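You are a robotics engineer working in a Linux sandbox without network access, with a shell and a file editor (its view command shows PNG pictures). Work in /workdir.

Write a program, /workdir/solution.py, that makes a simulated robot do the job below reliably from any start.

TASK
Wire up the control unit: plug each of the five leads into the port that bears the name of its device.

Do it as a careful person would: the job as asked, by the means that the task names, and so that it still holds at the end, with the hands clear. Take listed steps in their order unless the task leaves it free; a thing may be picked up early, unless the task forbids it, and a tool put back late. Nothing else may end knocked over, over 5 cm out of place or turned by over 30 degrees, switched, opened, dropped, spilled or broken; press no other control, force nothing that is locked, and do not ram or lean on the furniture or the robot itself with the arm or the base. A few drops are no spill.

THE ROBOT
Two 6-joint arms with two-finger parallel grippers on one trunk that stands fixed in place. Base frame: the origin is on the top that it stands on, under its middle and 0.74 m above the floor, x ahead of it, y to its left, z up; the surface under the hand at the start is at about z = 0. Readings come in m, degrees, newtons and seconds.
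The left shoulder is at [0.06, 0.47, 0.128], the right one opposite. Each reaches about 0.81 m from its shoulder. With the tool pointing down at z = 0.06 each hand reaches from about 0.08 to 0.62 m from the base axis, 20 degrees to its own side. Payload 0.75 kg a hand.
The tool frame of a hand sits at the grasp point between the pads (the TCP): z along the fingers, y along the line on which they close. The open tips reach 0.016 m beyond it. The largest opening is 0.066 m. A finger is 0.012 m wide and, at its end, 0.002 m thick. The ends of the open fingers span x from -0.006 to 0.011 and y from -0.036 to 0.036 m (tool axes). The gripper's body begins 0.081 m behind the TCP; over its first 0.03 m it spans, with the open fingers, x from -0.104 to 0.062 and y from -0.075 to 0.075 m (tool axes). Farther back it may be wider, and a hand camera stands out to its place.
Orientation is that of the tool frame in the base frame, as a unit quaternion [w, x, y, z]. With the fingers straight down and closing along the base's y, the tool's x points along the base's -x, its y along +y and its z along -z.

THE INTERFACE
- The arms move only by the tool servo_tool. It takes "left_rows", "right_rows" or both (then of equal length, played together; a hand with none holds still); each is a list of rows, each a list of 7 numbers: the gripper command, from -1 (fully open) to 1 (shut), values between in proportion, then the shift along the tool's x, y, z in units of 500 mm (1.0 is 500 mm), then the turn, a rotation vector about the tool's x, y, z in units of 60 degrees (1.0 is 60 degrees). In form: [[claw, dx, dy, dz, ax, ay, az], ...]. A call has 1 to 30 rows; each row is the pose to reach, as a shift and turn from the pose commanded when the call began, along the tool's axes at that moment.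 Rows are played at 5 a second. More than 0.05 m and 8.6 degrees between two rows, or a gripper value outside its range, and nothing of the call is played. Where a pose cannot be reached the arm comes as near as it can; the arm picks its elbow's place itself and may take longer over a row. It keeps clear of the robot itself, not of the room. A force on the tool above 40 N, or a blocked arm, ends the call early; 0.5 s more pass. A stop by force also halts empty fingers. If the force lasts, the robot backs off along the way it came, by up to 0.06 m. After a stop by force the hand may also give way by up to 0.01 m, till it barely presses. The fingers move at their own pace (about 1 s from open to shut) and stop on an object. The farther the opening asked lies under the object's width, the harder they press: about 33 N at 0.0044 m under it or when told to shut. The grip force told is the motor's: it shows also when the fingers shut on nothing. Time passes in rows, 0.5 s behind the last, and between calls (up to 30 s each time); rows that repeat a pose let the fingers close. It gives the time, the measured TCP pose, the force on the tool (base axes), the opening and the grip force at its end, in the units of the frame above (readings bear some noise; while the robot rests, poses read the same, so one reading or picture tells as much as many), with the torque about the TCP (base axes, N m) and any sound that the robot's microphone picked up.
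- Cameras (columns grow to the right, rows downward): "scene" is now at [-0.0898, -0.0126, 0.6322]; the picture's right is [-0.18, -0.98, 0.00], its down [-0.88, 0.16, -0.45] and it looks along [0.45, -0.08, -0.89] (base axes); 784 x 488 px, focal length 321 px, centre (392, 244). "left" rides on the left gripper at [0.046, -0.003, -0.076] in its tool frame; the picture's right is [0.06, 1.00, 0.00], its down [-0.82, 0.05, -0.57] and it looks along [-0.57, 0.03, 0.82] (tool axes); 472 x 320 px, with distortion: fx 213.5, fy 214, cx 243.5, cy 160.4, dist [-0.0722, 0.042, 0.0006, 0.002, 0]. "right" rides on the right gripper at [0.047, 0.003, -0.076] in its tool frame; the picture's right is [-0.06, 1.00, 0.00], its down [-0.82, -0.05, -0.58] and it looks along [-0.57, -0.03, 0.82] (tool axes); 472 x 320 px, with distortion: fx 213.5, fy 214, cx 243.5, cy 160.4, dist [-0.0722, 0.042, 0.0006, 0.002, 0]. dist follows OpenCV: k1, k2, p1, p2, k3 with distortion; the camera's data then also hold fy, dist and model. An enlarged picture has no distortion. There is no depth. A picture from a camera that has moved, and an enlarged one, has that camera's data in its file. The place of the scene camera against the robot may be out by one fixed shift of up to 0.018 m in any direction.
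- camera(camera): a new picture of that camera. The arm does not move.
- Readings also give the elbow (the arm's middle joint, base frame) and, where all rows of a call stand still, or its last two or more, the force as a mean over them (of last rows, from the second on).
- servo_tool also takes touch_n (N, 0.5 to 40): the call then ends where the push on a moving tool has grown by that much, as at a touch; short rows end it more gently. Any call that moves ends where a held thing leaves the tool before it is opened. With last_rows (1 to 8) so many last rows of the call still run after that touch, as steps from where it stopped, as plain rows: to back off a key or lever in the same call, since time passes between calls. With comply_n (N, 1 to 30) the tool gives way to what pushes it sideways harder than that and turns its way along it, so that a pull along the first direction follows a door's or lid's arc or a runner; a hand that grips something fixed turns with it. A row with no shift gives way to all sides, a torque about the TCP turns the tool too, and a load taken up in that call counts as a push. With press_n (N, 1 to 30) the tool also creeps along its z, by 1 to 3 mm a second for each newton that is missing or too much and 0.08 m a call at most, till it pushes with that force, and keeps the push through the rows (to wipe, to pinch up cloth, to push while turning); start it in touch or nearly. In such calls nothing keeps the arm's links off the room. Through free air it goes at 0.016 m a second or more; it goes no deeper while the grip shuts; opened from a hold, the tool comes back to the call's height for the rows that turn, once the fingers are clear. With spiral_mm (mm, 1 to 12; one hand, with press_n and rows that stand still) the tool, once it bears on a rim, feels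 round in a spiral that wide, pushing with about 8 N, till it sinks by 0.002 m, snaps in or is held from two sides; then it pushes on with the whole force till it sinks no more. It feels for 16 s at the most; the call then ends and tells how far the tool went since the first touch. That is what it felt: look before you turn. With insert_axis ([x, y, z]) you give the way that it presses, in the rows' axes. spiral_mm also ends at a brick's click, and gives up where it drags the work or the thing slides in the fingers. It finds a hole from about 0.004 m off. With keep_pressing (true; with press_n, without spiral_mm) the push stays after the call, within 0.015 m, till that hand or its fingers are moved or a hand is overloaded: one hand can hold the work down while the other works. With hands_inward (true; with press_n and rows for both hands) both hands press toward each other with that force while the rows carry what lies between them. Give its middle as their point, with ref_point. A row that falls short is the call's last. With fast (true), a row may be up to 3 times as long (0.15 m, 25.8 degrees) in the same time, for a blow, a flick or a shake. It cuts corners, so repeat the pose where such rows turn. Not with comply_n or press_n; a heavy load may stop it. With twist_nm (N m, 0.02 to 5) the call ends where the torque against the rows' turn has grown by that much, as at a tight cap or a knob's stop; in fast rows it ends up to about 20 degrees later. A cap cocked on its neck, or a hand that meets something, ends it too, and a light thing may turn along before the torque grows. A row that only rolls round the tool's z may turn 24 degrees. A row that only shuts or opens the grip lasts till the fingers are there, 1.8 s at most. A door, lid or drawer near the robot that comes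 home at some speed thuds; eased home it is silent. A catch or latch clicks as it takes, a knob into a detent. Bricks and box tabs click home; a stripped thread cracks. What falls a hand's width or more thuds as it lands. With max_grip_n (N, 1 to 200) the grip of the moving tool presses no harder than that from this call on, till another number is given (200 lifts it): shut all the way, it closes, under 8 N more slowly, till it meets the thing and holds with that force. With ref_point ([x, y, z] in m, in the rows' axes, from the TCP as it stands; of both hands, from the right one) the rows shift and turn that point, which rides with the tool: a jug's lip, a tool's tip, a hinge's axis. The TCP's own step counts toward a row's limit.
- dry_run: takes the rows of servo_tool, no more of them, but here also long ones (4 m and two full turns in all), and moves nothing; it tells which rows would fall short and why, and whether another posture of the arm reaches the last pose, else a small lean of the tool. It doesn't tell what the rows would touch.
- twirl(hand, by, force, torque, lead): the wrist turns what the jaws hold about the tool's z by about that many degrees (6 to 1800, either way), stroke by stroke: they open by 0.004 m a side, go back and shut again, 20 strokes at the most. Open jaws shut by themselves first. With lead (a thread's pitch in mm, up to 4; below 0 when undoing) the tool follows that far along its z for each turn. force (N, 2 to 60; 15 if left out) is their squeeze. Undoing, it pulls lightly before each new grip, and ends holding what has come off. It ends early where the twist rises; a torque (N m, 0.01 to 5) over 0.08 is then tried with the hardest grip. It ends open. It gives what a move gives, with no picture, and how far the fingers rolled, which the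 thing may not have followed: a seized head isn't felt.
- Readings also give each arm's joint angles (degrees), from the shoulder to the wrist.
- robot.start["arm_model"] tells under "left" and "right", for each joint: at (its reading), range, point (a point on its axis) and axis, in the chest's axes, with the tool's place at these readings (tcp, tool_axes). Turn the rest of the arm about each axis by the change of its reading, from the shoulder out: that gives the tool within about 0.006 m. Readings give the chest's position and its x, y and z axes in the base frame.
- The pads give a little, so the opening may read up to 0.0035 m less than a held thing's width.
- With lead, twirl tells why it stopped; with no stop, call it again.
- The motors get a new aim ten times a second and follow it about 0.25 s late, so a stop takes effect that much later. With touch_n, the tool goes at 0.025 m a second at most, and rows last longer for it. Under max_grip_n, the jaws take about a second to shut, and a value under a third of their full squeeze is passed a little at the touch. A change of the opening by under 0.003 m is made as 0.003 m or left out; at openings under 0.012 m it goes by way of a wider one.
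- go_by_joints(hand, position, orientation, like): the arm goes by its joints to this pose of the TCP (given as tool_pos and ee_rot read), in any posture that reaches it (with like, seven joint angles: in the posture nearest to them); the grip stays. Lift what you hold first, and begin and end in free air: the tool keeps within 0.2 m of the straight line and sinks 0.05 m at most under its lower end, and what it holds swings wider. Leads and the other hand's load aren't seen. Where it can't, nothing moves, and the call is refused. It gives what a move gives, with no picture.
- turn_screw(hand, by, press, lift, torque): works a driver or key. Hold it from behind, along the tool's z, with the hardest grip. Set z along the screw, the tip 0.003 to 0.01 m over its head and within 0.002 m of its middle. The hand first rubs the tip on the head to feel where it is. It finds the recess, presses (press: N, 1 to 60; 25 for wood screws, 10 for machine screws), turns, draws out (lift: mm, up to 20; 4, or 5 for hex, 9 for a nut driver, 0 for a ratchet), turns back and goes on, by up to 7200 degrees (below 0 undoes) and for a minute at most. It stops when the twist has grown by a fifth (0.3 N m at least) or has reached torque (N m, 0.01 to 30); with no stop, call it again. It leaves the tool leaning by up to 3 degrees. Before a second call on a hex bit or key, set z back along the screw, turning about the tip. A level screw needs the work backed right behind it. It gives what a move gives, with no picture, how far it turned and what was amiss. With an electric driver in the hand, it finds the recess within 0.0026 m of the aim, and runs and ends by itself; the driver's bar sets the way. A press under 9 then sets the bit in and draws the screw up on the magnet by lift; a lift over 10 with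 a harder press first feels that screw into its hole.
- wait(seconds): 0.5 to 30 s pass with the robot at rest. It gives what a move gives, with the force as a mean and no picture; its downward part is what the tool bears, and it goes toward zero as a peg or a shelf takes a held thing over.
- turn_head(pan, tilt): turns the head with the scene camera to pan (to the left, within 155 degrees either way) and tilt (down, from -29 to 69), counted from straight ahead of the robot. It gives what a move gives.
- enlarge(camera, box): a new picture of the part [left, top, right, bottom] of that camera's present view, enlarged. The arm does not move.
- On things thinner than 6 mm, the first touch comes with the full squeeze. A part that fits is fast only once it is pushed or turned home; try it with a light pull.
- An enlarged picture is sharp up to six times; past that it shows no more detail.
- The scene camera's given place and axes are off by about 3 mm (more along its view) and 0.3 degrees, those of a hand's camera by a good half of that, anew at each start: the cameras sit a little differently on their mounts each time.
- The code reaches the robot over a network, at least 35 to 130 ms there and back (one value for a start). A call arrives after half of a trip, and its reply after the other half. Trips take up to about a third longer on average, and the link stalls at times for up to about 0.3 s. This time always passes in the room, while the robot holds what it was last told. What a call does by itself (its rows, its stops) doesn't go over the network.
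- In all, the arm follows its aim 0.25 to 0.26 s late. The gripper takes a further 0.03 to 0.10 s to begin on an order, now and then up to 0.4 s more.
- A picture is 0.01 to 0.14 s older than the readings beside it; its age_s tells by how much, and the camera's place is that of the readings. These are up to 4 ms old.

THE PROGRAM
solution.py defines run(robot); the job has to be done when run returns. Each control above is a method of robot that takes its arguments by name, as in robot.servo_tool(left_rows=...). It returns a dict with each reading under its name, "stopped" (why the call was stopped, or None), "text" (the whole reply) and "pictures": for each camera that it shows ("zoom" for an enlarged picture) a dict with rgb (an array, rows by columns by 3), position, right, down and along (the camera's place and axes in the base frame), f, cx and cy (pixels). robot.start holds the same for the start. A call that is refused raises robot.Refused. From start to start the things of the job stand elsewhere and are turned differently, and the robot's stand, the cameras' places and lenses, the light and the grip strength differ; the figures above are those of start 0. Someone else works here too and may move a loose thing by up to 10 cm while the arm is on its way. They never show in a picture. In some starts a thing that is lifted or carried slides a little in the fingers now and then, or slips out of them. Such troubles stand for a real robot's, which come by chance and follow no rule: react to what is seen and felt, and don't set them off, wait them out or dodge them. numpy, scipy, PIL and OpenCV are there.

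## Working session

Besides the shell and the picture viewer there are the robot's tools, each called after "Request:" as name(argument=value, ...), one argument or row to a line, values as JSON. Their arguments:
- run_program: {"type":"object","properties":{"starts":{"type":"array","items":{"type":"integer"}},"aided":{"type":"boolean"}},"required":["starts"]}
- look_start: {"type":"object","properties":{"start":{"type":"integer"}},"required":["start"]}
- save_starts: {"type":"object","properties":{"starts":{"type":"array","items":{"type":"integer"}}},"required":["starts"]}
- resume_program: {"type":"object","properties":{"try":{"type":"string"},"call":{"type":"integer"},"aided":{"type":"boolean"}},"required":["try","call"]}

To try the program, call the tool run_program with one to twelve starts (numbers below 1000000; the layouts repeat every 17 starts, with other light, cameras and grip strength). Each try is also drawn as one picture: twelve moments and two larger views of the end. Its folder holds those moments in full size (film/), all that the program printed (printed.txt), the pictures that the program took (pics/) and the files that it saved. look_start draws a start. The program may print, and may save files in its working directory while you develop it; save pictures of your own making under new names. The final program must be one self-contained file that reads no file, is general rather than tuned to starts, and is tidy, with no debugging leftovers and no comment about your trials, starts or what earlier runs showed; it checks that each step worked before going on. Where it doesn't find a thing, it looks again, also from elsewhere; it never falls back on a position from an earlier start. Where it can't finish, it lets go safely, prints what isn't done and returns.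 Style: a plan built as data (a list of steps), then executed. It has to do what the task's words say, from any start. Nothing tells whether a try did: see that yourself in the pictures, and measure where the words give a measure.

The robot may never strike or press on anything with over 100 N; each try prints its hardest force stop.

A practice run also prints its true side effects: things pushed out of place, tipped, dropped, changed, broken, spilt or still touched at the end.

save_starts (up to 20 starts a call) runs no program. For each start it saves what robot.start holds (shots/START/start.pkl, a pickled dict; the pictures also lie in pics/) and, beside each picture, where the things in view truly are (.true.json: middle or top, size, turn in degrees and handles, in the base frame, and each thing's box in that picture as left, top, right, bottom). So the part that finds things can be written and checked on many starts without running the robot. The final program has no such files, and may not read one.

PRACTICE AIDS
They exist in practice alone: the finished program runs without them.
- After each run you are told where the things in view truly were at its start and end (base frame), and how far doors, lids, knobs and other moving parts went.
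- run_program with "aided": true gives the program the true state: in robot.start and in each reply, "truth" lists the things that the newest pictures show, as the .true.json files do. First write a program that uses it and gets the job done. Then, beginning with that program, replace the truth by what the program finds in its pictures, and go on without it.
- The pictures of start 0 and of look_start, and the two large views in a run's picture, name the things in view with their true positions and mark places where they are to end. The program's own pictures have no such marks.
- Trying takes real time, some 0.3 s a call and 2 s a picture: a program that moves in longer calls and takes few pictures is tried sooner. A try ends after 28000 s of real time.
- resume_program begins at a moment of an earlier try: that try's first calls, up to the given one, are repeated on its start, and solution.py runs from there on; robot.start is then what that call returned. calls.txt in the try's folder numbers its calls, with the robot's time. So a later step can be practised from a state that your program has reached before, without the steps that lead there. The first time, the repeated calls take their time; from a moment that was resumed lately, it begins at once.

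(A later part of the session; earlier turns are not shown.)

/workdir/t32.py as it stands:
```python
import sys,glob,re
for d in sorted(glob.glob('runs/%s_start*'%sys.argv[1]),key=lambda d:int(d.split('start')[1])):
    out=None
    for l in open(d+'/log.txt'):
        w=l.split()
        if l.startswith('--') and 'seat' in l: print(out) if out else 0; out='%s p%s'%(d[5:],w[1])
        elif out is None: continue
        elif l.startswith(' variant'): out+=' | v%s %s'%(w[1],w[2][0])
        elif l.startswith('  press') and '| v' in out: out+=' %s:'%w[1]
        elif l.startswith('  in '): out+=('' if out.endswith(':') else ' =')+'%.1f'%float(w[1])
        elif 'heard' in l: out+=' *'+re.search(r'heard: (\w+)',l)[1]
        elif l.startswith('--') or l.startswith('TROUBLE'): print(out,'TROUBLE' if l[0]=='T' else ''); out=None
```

Request:
run_program(
  starts=[3,37,40,6,23,20],
)

```text
start 3: the program ran to its end; ended at 361 s after 301 calls; force stops 0; side effects: none; picture: runs/018_start3/film.png
truly, at the start (base frame, m): grey lead middle [0.221, -0.165, 0.003]; grey plug middle [0.371, 0.089, 0.009], turned 92.0 degrees; yellow lead middle [0.246, -0.153, 0.004]; yellow plug middle [0.341, -0.019, 0.009], turned 81.0 degrees; white lead middle [0.301, -0.127, 0.004]; white plug middle [0.37, -0.063, 0.01], turned 89.0 degrees; blue lead middle [0.304, 0.265, 0.004]; blue plug middle [0.359, 0.168, 0.01], turned 86.0 degrees; orange lead middle [0.263, 0.316, 0.004]; orange plug middle [0.379, 0.127, 0.009], turned 89.0 degrees; spare stop button middle [0.487, -0.267, 0.05], slid to 0.0 (shut 0.0, open 0.008); spare pedal middle [0.521, 0.432, 0.036], turned to -0.0 degrees (shut 0.0, open 11.0)
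truly, at the end (base frame, m): grey lead middle [0.348, -0.111, 0.032]; grey plug middle [0.49, 0.175, 0.066], turned -69.0 degrees; yellow lead middle [0.395, -0.083, 0.054]; yellow plug middle [0.48, -0.049, 0.066], turned -70.0 degrees; white lead middle [0.428, -0.034, 0.039]; white plug middle [0.483, 0.007, 0.066], turned -76.0 degrees; blue lead middle [0.43, 0.168, 0.036]; blue plug middle [0.487, 0.119, 0.066], turned -117.0 degrees; orange lead middle [0.382, 0.199, 0.028]; orange plug middle [0.485, 0.063, 0.066], turned -111.0 degrees; spare pedal middle [0.521, 0.432, 0.036], turned to -0.0 degrees (shut 0.0, open 11.0); spare stop button middle [0.487, -0.267, 0.05], slid to 0.0 (shut 0.0, open 0.008)
truly, parts that move: spare stop button slides from 0 (shut) to 8 (open) mm: 0 at the start, 0 to 0 on the way, 0 at the end; spare pedal turns from 0 (shut) to 11 (open) degrees: -0 at the start, -0 to -0 on the way, -0 at the end

start 37: the program ran to its end; ended at 334 s after 307 calls; force stops 0; side effects: none; picture: runs/018_start37/film.png
truly, at the start (base frame, m): grey lead middle [0.221, -0.165, 0.003]; grey plug middle [0.371, 0.089, 0.009], turned 92.0 degrees; yellow lead middle [0.246, -0.153, 0.004]; yellow plug middle [0.341, -0.019, 0.009], turned 81.0 degrees; white lead middle [0.301, -0.127, 0.004]; white plug middle [0.37, -0.063, 0.01], turned 89.0 degrees; blue lead middle [0.304, 0.265, 0.004]; blue plug middle [0.359, 0.168, 0.01], turned 86.0 degrees; orange lead middle [0.263, 0.316, 0.004]; orange plug middle [0.379, 0.127, 0.009], turned 89.0 degrees; spare stop button middle [0.487, -0.267, 0.05], slid to 0.0 (shut 0.0, open 0.008); spare pedal middle [0.521, 0.432, 0.036], turned to -0.0 degrees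 (shut 0.0, open 11.0)
truly, at the end (base frame, m): grey lead middle [0.346, -0.112, 0.03]; grey plug middle [0.49, 0.174, 0.066], turned -73.0 degrees; yellow lead middle [0.394, -0.084, 0.056]; yellow plug middle [0.48, -0.049, 0.066], turned -70.0 degrees; white lead middle [0.427, -0.034, 0.04]; white plug middle [0.483, 0.007, 0.066], turned -68.0 degrees; blue lead middle [0.433, 0.166, 0.037]; blue plug middle [0.488, 0.119, 0.066], turned -101.0 degrees; orange lead middle [0.379, 0.2, 0.027]; orange plug middle [0.485, 0.063, 0.066], turned -117.0 degrees; spare pedal middle [0.521, 0.432, 0.036], turned to -0.0 degrees (shut 0.0, open 11.0); spare stop button middle [0.487, -0.267, 0.05], slid to 0.0 (shut 0.0, open 0.008)
truly, parts that move: spare stop button slides from 0 (shut) to 8 (open) mm: 0 at the start, 0 to 0 on the way, 0 at the end; spare pedal turns from 0 (shut) to 11 (open) degrees: -0 at the start, -0 to -0 on the way, -0 at the end

start 40: the program ran to its end; ended at 336 s after 298 calls; force stops 0; side effects: none; picture: runs/018_start40/film.png
truly, at the start (base frame, m): grey lead middle [0.246, -0.163, 0.003]; grey plug middle [0.383, 0.095, 0.009], turned 92.0 degrees; yellow lead middle [0.287, -0.144, 0.004]; yellow plug middle [0.395, 0.025, 0.01], turned 88.0 degrees; white lead middle [0.32, -0.115, 0.004]; white plug middle [0.371, -0.024, 0.01], turned 93.0 degrees; blue lead middle [0.321, 0.275, 0.004]; blue plug middle [0.372, 0.177, 0.01], turned 83.0 degrees; orange lead middle [0.268, 0.318, 0.003]; orange plug middle [0.363, 0.137, 0.009], turned 92.0 degrees; spare stop button middle [0.516, -0.262, 0.05], slid to 0.0 (shut 0.0, open 0.008); spare pedal middle [0.537, 0.438, 0.036],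 turned to -0.0 degrees (shut 0.0, open 11.0)
truly, at the end (base frame, m): grey lead middle [0.377, -0.107, 0.031]; grey plug middle [0.511, 0.181, 0.066], turned -66.0 degrees; yellow lead middle [0.384, -0.175, 0.029]; yellow plug middle [0.506, -0.044, 0.066], turned -86.0 degrees; white lead middle [0.438, -0.052, 0.039]; white plug middle [0.507, 0.013, 0.066], turned -84.0 degrees; blue lead middle [0.454, 0.17, 0.038]; blue plug middle [0.51, 0.125, 0.066], turned -102.0 degrees; orange lead middle [0.415, 0.194, 0.031]; orange plug middle [0.508, 0.069, 0.066], turned -96.0 degrees; spare pedal middle [0.537, 0.438, 0.036], turned to -0.0 degrees (shut 0.0, open 11.0); spare stop button middle [0.516, -0.262, 0.05], slid to 0.0 (shut 0.0, open 0.008)
truly, parts that move: spare stop button slides from 0 (shut) to 8 (open) mm: 0 at the start, 0 to 0 on the way, 0 at the end; spare pedal turns from 0 (shut) to 11 (open) degrees: -0 at the start, -0 to -0 on the way, -0 at the end

start 6: the program ran to its end; ended at 348 s after 296 calls; force stops 0; side effects: none; picture: runs/018_start6/film.png
truly, at the start (base frame, m): grey lead middle [0.246, -0.163, 0.003]; grey plug middle [0.383, 0.095, 0.009], turned 92.0 degrees; yellow lead middle [0.287, -0.144, 0.004]; yellow plug middle [0.395, 0.025, 0.01], turned 88.0 degrees; white lead middle [0.32, -0.115, 0.004]; white plug middle [0.371, -0.024, 0.01], turned 93.0 degrees; blue lead middle [0.321, 0.275, 0.004]; blue plug middle [0.372, 0.178, 0.01], turned 83.0 degrees; orange lead middle [0.268, 0.318, 0.003]; orange plug middle [0.363, 0.137, 0.009], turned 92.0 degrees; spare stop button middle [0.516, -0.261, 0.05], slid to 0.0 (shut 0.0, open 0.008); spare pedal middle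 [0.537, 0.438, 0.036], turned to -0.0 degrees (shut 0.0, open 11.0)
truly, at the end (base frame, m): grey lead middle [0.376, -0.107, 0.034]; grey plug middle [0.511, 0.181, 0.066], turned -66.0 degrees; yellow lead middle [0.409, -0.086, 0.04]; yellow plug middle [0.505, -0.043, 0.066], turned -76.0 degrees; white lead middle [0.431, -0.057, 0.049]; white plug middle [0.507, 0.013, 0.066], turned -76.0 degrees; blue lead middle [0.453, 0.173, 0.037]; blue plug middle [0.509, 0.125, 0.066], turned -73.0 degrees; orange lead middle [0.406, 0.199, 0.03]; orange plug middle [0.508, 0.069, 0.066], turned -103.0 degrees; spare pedal middle [0.537, 0.438, 0.036], turned to -0.0 degrees (shut 0.0, open 11.0); spare stop button middle [0.516, -0.261, 0.05], slid to 0.0 (shut 0.0, open 0.008)
truly, parts that move: spare stop button slides from 0 (shut) to 8 (open) mm: 0 at the start, 0 to 0 on the way, 0 at the end; spare pedal turns from 0 (shut) to 11 (open) degrees: -0 at the start, -0 to -0 on the way, -0 at the end

start 23: the program ran to its end; ended at 332 s after 292 calls; force stops 0; side effects: none; picture: runs/018_start23/film.png
truly, at the start (base frame, m): grey lead middle [0.246, -0.163, 0.003]; grey plug middle [0.383, 0.095, 0.009], turned 92.0 degrees; yellow lead middle [0.287, -0.144, 0.004]; yellow plug middle [0.395, 0.025, 0.01], turned 88.0 degrees; white lead middle [0.32, -0.115, 0.004]; white plug middle [0.371, -0.024, 0.01], turned 93.0 degrees; blue lead middle [0.321, 0.275, 0.004]; blue plug middle [0.372, 0.177, 0.01], turned 83.0 degrees; orange lead middle [0.268, 0.318, 0.003]; orange plug middle [0.363, 0.137, 0.009], turned 92.0 degrees; spare stop button middle [0.516, -0.262, 0.05], slid to 0.0 (shut 0.0, open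 0.008); spare pedal middle [0.537, 0.438, 0.036], turned to -0.0 degrees (shut 0.0, open 11.0)
truly, at the end (base frame, m): grey lead middle [0.377, -0.107, 0.031]; grey plug middle [0.511, 0.181, 0.066], turned -69.0 degrees; yellow lead middle [0.411, -0.088, 0.037]; yellow plug middle [0.506, -0.043, 0.066], turned -86.0 degrees; white lead middle [0.454, -0.03, 0.04]; white plug middle [0.507, 0.013, 0.066], turned -75.0 degrees; blue lead middle [0.455, 0.171, 0.038]; blue plug middle [0.51, 0.125, 0.066], turned -88.0 degrees; orange lead middle [0.413, 0.195, 0.029]; orange plug middle [0.508, 0.069, 0.066], turned -109.0 degrees; spare pedal middle [0.537, 0.438, 0.036], turned to -0.0 degrees (shut 0.0, open 11.0); spare stop button middle [0.516, -0.262, 0.05], slid to 0.0 (shut 0.0, open 0.008)
truly, parts that move: spare stop button slides from 0 (shut) to 8 (open) mm: 0 at the start, 0 to 0 on the way, 0 at the end; spare pedal turns from 0 (shut) to 11 (open) degrees: -0 at the start, -0 to -0 on the way, -0 at the end

start 20: the program ran to its end; ended at 346 s after 311 calls; force stops 0; side effects: none; picture: runs/018_start20/film.png
truly, at the start (base frame, m): grey lead middle [0.221, -0.165, 0.003]; grey plug middle [0.371, 0.089, 0.009], turned 92.0 degrees; yellow lead middle [0.246, -0.153, 0.004]; yellow plug middle [0.341, -0.019, 0.009], turned 81.0 degrees; white lead middle [0.301, -0.127, 0.004]; white plug middle [0.37, -0.063, 0.01], turned 89.0 degrees; blue lead middle [0.304, 0.265, 0.004]; blue plug middle [0.359, 0.168, 0.01], turned 86.0 degrees; orange lead middle [0.263, 0.316, 0.004]; orange plug middle [0.379, 0.127, 0.009], turned 89.0 degrees; spare stop button middle [0.487, -0.267, 0.05],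 slid to 0.0 (shut 0.0, open 0.008); spare pedal middle [0.521, 0.432, 0.036], turned to -0.0 degrees (shut 0.0, open 11.0)
truly, at the end (base frame, m): grey lead middle [0.345, -0.112, 0.03]; grey plug middle [0.49, 0.175, 0.066], turned -74.0 degrees; yellow lead middle [0.395, -0.083, 0.054]; yellow plug middle [0.48, -0.049, 0.066], turned -72.0 degrees; white lead middle [0.428, -0.034, 0.041]; white plug middle [0.483, 0.007, 0.066], turned -67.0 degrees; blue lead middle [0.433, 0.166, 0.038]; blue plug middle [0.488, 0.119, 0.066], turned -101.0 degrees; orange lead middle [0.378, 0.201, 0.027]; orange plug middle [0.485, 0.063, 0.066], turned -114.0 degrees; spare pedal middle [0.521, 0.432, 0.036], turned to -0.0 degrees (shut 0.0, open 11.0); spare stop button middle [0.487, -0.267, 0.05], slid to 0.0 (shut 0.0, open 0.008)
truly, parts that move: spare stop button slides from 0 (shut) to 8 (open) mm: 0 at the start, 0 to 0 on the way, 0 at the end; spare pedal turns from 0 (shut) to 11 (open) degrees: -0 at the start, -0 to -0 on the way, -0 at the end
```

```bash
cd /workdir && for d in runs/018_*; do echo == $d; cat $d/printed.txt | head; grep -E "TROUBLE|^plug|slid" $d/log.txt | cut -c1-150; done; python3 t32.py 018 | tail -40
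```

```text
== runs/018_start20
plug [375.8 -51.6 9.3] -1.01 [0.19 0.29 0.40] 0.79 moved 0.11
 slid [0.05 -0.28 0.82]
plug [365.4 180.0 9.4] -4.49 [-0.86 -0.39 0.28] 0.88 moved 0.38
 slid [-0.2 2.7 -1.7]
plug [346.9 -6.9 9.3] -9.48 [0.17 0.11 -0.67] 0.81 moved 0.26
 slid [0.56 -0.27 0.88]
plug [384.6 138.5 9.3] -1.23 [0.45 -0.12 -0.54] 0.84 moved 0.11
 slid [-1.9 2.8 -1.6]
plug [376.5 100.4 9.4] 2.40 [-0.08 -0.02 0.14] 0.74 moved 0.02
 slid [0.2 2.7 -0.9]
== runs/018_start23
plug [369.4 -39.2 9.4] 3.13 [0.16 0.27 0.38] 0.79 moved 0.19
 slid [-0.6 1.9 0.6]
plug [369.7 162.6 9.3] -6.63 [-1.01 -0.51 0.21] 0.83 moved 0.04
 slid [-2.0 1.5 -0.1]
plug [393.0 9.8 9.4] -1.51 [0.15 0.12 -0.68] 0.79 moved 0.25
 slid [-1.8 2.0 0.2]
plug [361.1 121.8 9.3] 2.20 [0.18 -0.29 -0.68] 0.81 moved 0.27
 slid [-1.9 1.5 -0.7]
plug [381.1 80.3 9.5] 1.71 [-0.12 0.04 0.25] 0.80 moved 0.21
 slid [-2.2 1.5 -0.3]
== runs/018_start3
plug [364.9 -78.4 9.3] -0.72 [0.08 0.19 0.33] 0.79 moved 0.20
 slid [-0.81 1.00 -0.83]
plug [353.7 153.3 9.4] -3.83 [-0.95 -0.45 0.32] 0.87 moved 0.45
 slid [-1.2 2.3 -0.9]
plug [335.8 -33.8 9.4] -8.79 [0.06 0.06 -0.73] 0.85 moved 0.13
 slid [0.79 1.01 -0.60]
plug [373.2 111.8 9.4] -1.04 [0.28 -0.16 -0.58] 0.84 moved 0.16
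 slid [-0.7 2.3 -1.7]
plug [365.2 73.6 9.5] 2.54 [-0.14 -0.06 0.09] 0.70 moved 0.20
 slid [0.5 2.2 -0.4]
== runs/018_start37
plug [381.0 -60.9 9.4] -0.68 [0.15 0.24 0.37] 0.82 moved 0.19
 slid [1.7 1.0 2.4]
plug [370.9 170.6 9.3] -4.30 [-0.87 -0.40 0.31] 0.87 moved 0.45
 slid [-1.3 2.9 -0.8]
plug [352.1 -16.2 9.4] -8.78 [0.12 0.08 -0.68] 0.82 moved 0.26
 slid [-0.1 1.0 2.8]
plug [389.7 129.1 9.5] -0.99 [0.46 -0.08 -0.53] 0.84 moved 0.13
 slid [0.6 2.9 -0.3]
plug [381.8 90.9 9.5] 2.26 [-0.13 -0.10 0.09] 0.75 moved 0.32
 slid [-0.9 2.8 -0.9]
== runs/018_start40
plug [371.9 -9.0 9.3] 3.19 [0.16 0.28 0.40] 0.80 moved 0.27
 slid [-0.2 1.7 0.6]
plug [372.8 192.9 9.4] -7.03 [-0.95 -0.49 0.20] 0.86 moved 0.07
 slid [-0.9 1.7 0.9]
plug [395.5 40.0 9.4] -1.46 [0.13 0.09 -0.72] 0.84 moved 0.10
 slid [-1.3 1.7 0.5]
plug [364.1 152.1 9.4] 2.00 [0.17 -0.33 -0.74] 0.87 moved 0.16
 slid [-1.0 1.7 0.8]
plug [383.5 110.4 9.7] 1.65 [-0.13 0.00 0.20] 0.80 moved 0.13
 slid [-1.3 1.6 0.2]
== runs/018_start6
plug [355.9 -13.9 9.3] 2.82 [0.20 0.28 0.37] 0.78 moved 0.13
 slid [-0.8 2.3 0.7]
plug [357.1 187.9 9.2] -7.20 [-0.92 -0.46 0.21] 0.82 moved 0.14
 slid [-1.1 2.4 0.7]
plug [379.7 35.1 9.3] -1.77 [0.18 0.10 -0.70] 0.83 moved 0.19
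 slid [-1.29 1.00 1.12]
plug [347.9 147.1 9.3] 2.05 [0.28 -0.26 -0.73] 0.81 moved 0.34
 slid [-0.6 2.3 0.3]
plug [367.6 105.6 9.4] 1.71 [-0.07 0.05 0.24] 0.77 moved 0.25
 slid [-0.9 2.3 -0.6]
018_start3 p1 | v0 r 9:9.6 *snap 12:12.2 =12.2 
018_start3 p3 | v0 l 9:6.2 12:7.6 15:10.0 *snap 18:11.8 =12.0 
018_start3 p0 | v0 r 9:7.2 12:9.2 *snap 15:11.4 18:11.4 20:12.0 =11.8 
018_start3 p2 | v0 l 9:6.8 12:8.2 *snap 15:11.8 =12.0 
018_start3 p4 | v0 l 9:7.8 *snap 12:11.8 =11.8 
018_start6 p1 | v0 l 9:8.0 *snap 12:12.0 =12.0 
018_start6 p3 | v0 l 9:6.6 12:8.2 15:9.8 *snap 18:11.6 =11.6 
018_start6 p0 | v0 r 9:8.4 *snap 12:11.8 =11.8 
018_start6 p2 | v0 l *snap 9:10.8 12:12.0 =12.0 
018_start6 p4 | v0 l 9:6.8 12:8.8 *snap 15:11.8 =11.8 
018_start20 p1 | v0 r 9:10.2 *snap 12:12.0 =12.2 
018_start20 p3 | v0 l 9:6.8 12:8.4 *snap 15:11.6 =12.0 
018_start20 p0 | v0 r 9:8.0 *snap 12:11.2 15:11.8 =11.6 
018_start20 p2 | v0 l 9:6.8 12:7.8 15:9.2 *snap 18:12.2 =12.2 
018_start20 p4 | v0 l 9:7.0 12:8.8 *snap 15:12.2 =12.4 
018_start23 p1 | v0 r 9:8.0 *snap 12:11.8 =11.8 
018_start23 p3 | v0 l 9:7.0 12:10.2 *snap 15:12.0 =12.2 
018_start23 p0 | v0 r *snap 9:11.4 12:11.6 =11.4 
018_start23 p2 | v0 l 9:7.6 *snap 12:11.4 15:12.2 =12.2 
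018_start23 p4 | v0 l 9:7.0 *snap 12:11.2 15:12.2 =12.4 
018_start37 p1 | v0 r 9:7.8 *snap 12:11.8 =11.4 
018_start37 p3 | v0 l 9:7.0 12:9.0 *snap 15:12.2 =11.8 
018_start37 p0 | v0 r *snap 9:11.6 =11.6 
018_start37 p2 | v0 l 9:7.6 *snap 12:10.8 15:12.4 =12.2 
018_start37 p4 | v0 l 9:6.4 12:7.8 *snap 15:11.4 18:11.8 =11.8 
018_start40 p1 | v0 l 9:8.0 *snap 12:12.2 =12.2 
018_start40 p3 | v0 l 9:7.4 *snap 12:12.0 =12.2 
018_start40 p0 | v0 l *snap 9:11.8 =11.6 
018_start40 p2 | v0 l 9:7.0 12:8.4 *snap 15:12.0 =12.0 
018_start40 p4 | v0 l 9:6.8 12:8.4 *snap 15:12.0 =11.8 
```

```bash
cd /workdir && for d in runs/018_*; do echo == $d; grep -E "taken" $d/log.txt | awk '{printf "%s:%.2f ", $2, $3; if (NR%5==0) printf "| "}'; echo; done; cat faults.py; cat src/z_dbg.py
```

```text
== runs/018_start20
1:0.44 3:-0.77 0:-0.75 2:-0.66 4:-0.68 | 1:0.45 3:0.63 0:-0.76 2:-0.65 4:-0.69 | 1:0.47 3:0.63 0:0.72 2:-0.64 4:-0.69 | 1:0.55 3:0.56 0:0.75 2:0.56 4:-0.70 | 1:0.60 3:0.61 0:0.71 2:0.58 4:0.33 | 
== runs/018_start23
1:0.38 3:-0.71 0:-0.81 2:-0.57 4:-0.71 | 1:0.39 3:0.65 0:-0.78 2:-0.38 4:-0.71 | 1:0.38 3:0.67 0:0.54 2:-0.33 4:-0.72 | 1:0.23 3:0.69 0:0.69 2:0.64 4:-0.74 | 1:0.29 3:0.68 0:0.66 2:0.54 4:0.54 | 
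== runs/018_start3
1:0.61 3:-0.74 0:-0.72 2:-0.55 4:-0.74 | 1:0.60 3:0.54 0:-0.72 2:-0.49 4:-0.72 | 1:0.62 3:0.52 0:0.51 2:-0.51 4:-0.71 | 1:0.79 3:0.65 0:0.65 2:0.59 4:-0.71 | 1:0.44 3:0.69 0:0.68 2:0.62 4:0.69 | 
== runs/018_start37
1:0.61 3:-0.76 0:-0.78 2:-0.67 4:-0.72 | 1:0.60 3:0.63 0:-0.79 2:-0.31 4:-0.73 | 1:0.66 3:0.64 0:0.73 2:-0.27 4:-0.73 | 1:0.52 3:0.65 0:0.70 2:0.76 4:-0.74 | 1:0.57 3:0.62 0:0.70 2:0.71 4:0.44 | 
== runs/018_start40
1:0.61 3:-0.73 0:-0.69 2:-0.73 4:-0.68 | 1:0.61 3:0.64 0:-0.68 2:-0.65 4:-0.69 | 1:0.69 3:0.63 0:0.66 2:-0.66 4:-0.69 | 1:0.45 3:0.67 0:0.68 2:0.68 4:-0.69 | 1:0.39 3:0.58 0:0.63 2:0.70 4:0.54 | 
== runs/018_start6
1:0.54 3:-0.76 0:-0.78 2:-0.77 4:-0.73 | 1:0.55 3:0.52 0:-0.78 2:-0.71 4:-0.74 | 1:0.57 3:0.51 0:0.63 2:-0.69 4:-0.73 | 1:0.40 3:0.60 0:0.67 2:0.55 4:-0.72 | 1:0.39 3:0.62 0:0.67 2:0.56 4:0.54 | 


_rng = [None]
_plan = {}
def _fault_plan(job):
    if _rng[0] is None:
        _rng[0] = np.random.default_rng(int(job.bench.link.robot.start['pictures']['scene']['rgb'].sum()) % 100000)
    if job.lead.port not in _plan:
        _plan[job.lead.port] = [int(_rng[0].choice([-1, -1, 2, 3, 3, 5, 6, 7, 99, 99])), 0]
        log('FAULTPLAN', job.lead.port, _plan[job.lead.port][0])
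    return _plan[job.lead.port]
_check, _carry, _swing = Wiring.check_hold, Wiring.carry, Arm.swing
def _check_hold(self):
    p = _fault_plan(self); p[1] += 1
    if p[1] == p[0]:
        log('FAULT drop', p[0]); print('practice drop', self.lead.port, p[0]); self.arm.grip(OPENING); self.arm.grip(0); self.bench.snapshot()
    _check(self)
def carry(self):
    p = _fault_plan(self)
    if p[0] == -1:
        p[0] = 0
        def swing(arm, *postures, **kw):
            Arm.swing = _swing
            k = _rng[0].integers(1, 3); t = _rng[0].random()
            _swing(arm, *postures[:k], postures[k - 1] * (1 - t) + postures[k] * t)
            log('FAULT drop in carry', k, t); print('practice drop in carry', self.lead.port); arm.grip(OPENING); arm.grip(0); self.bench.snapshot()
            raise Trouble('practice drop')
        Arm.swing = swing
    _carry(self)
Wiring.check_hold, Wiring.carry = _check_hold, carry

import pickle
np.set_printoptions(precision=2, suppress=True, linewidth=250)
def _fmt(a):
    if isinstance(a, np.ndarray) and a.ndim == 0: a = float(a)
    if isinstance(a, (float, np.floating)): return '%.2f' % a
    if isinstance(a, np.ndarray): return '[' + ' '.join(('%.1f' if abs(a).max() > 1.5 else '%.2f') % x for x in a.ravel()) + ']'
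    if isinstance(a, (list, tuple)): return '(' + ' '.join(_fmt(x) for x in a) + ')'
    return str(a)
def log(*a):
    with open('log.txt', 'a') as f: f.write(' '.join(_fmt(x) for x in a) + '\n')
NCALL, LINK = [0], [None]
_call, _init = Link.call, Link.__init__
def _counted(self, control, **kw):
    NCALL[0] += 1
    r = _call(self, control, **kw)
    extra = [l for l in r['text'].split('\n') if l.startswith('heard')]
    if extra or r['stopped']: log('   !', NCALL[0], control, extra, r['stopped'])
    return r
def _made(self, robot): _init(self, robot); LINK[0] = self
Link.call, Link.__init__ = _counted, _made
Bench.snapshot = lambda self: (log('snapshot', NCALL[0] + 1), self.overview(corners(self.unit @ shift([-0.08, 0, 0]), 0.17, 0.3)))
def record(kind, **data):
    with open('rec.pkl', 'ab') as f: pickle.dump(dict(kind=kind, call=NCALL[0], **data), f)
```

View /workdir/runs/018_start40/film.png

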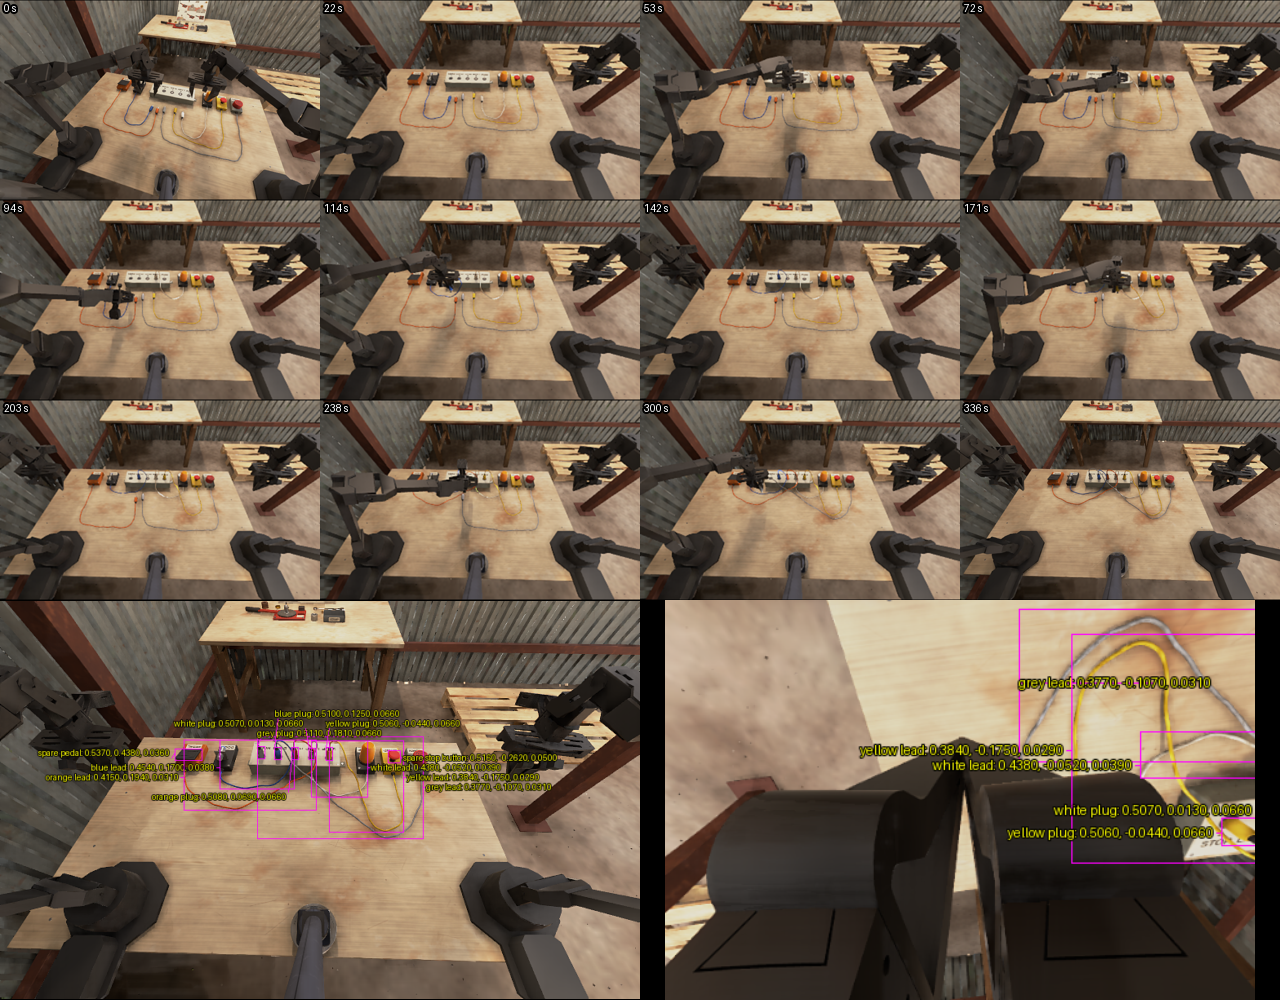

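```bash
cd /workdir && cp solution.py good_018.py && rm -rf src_018 && cp -r src src_018 && df -h . | tail -1 && du -sh runs
```

```text
/dev/vda        252G  2.2G   79G   3% /
633M	runs
```

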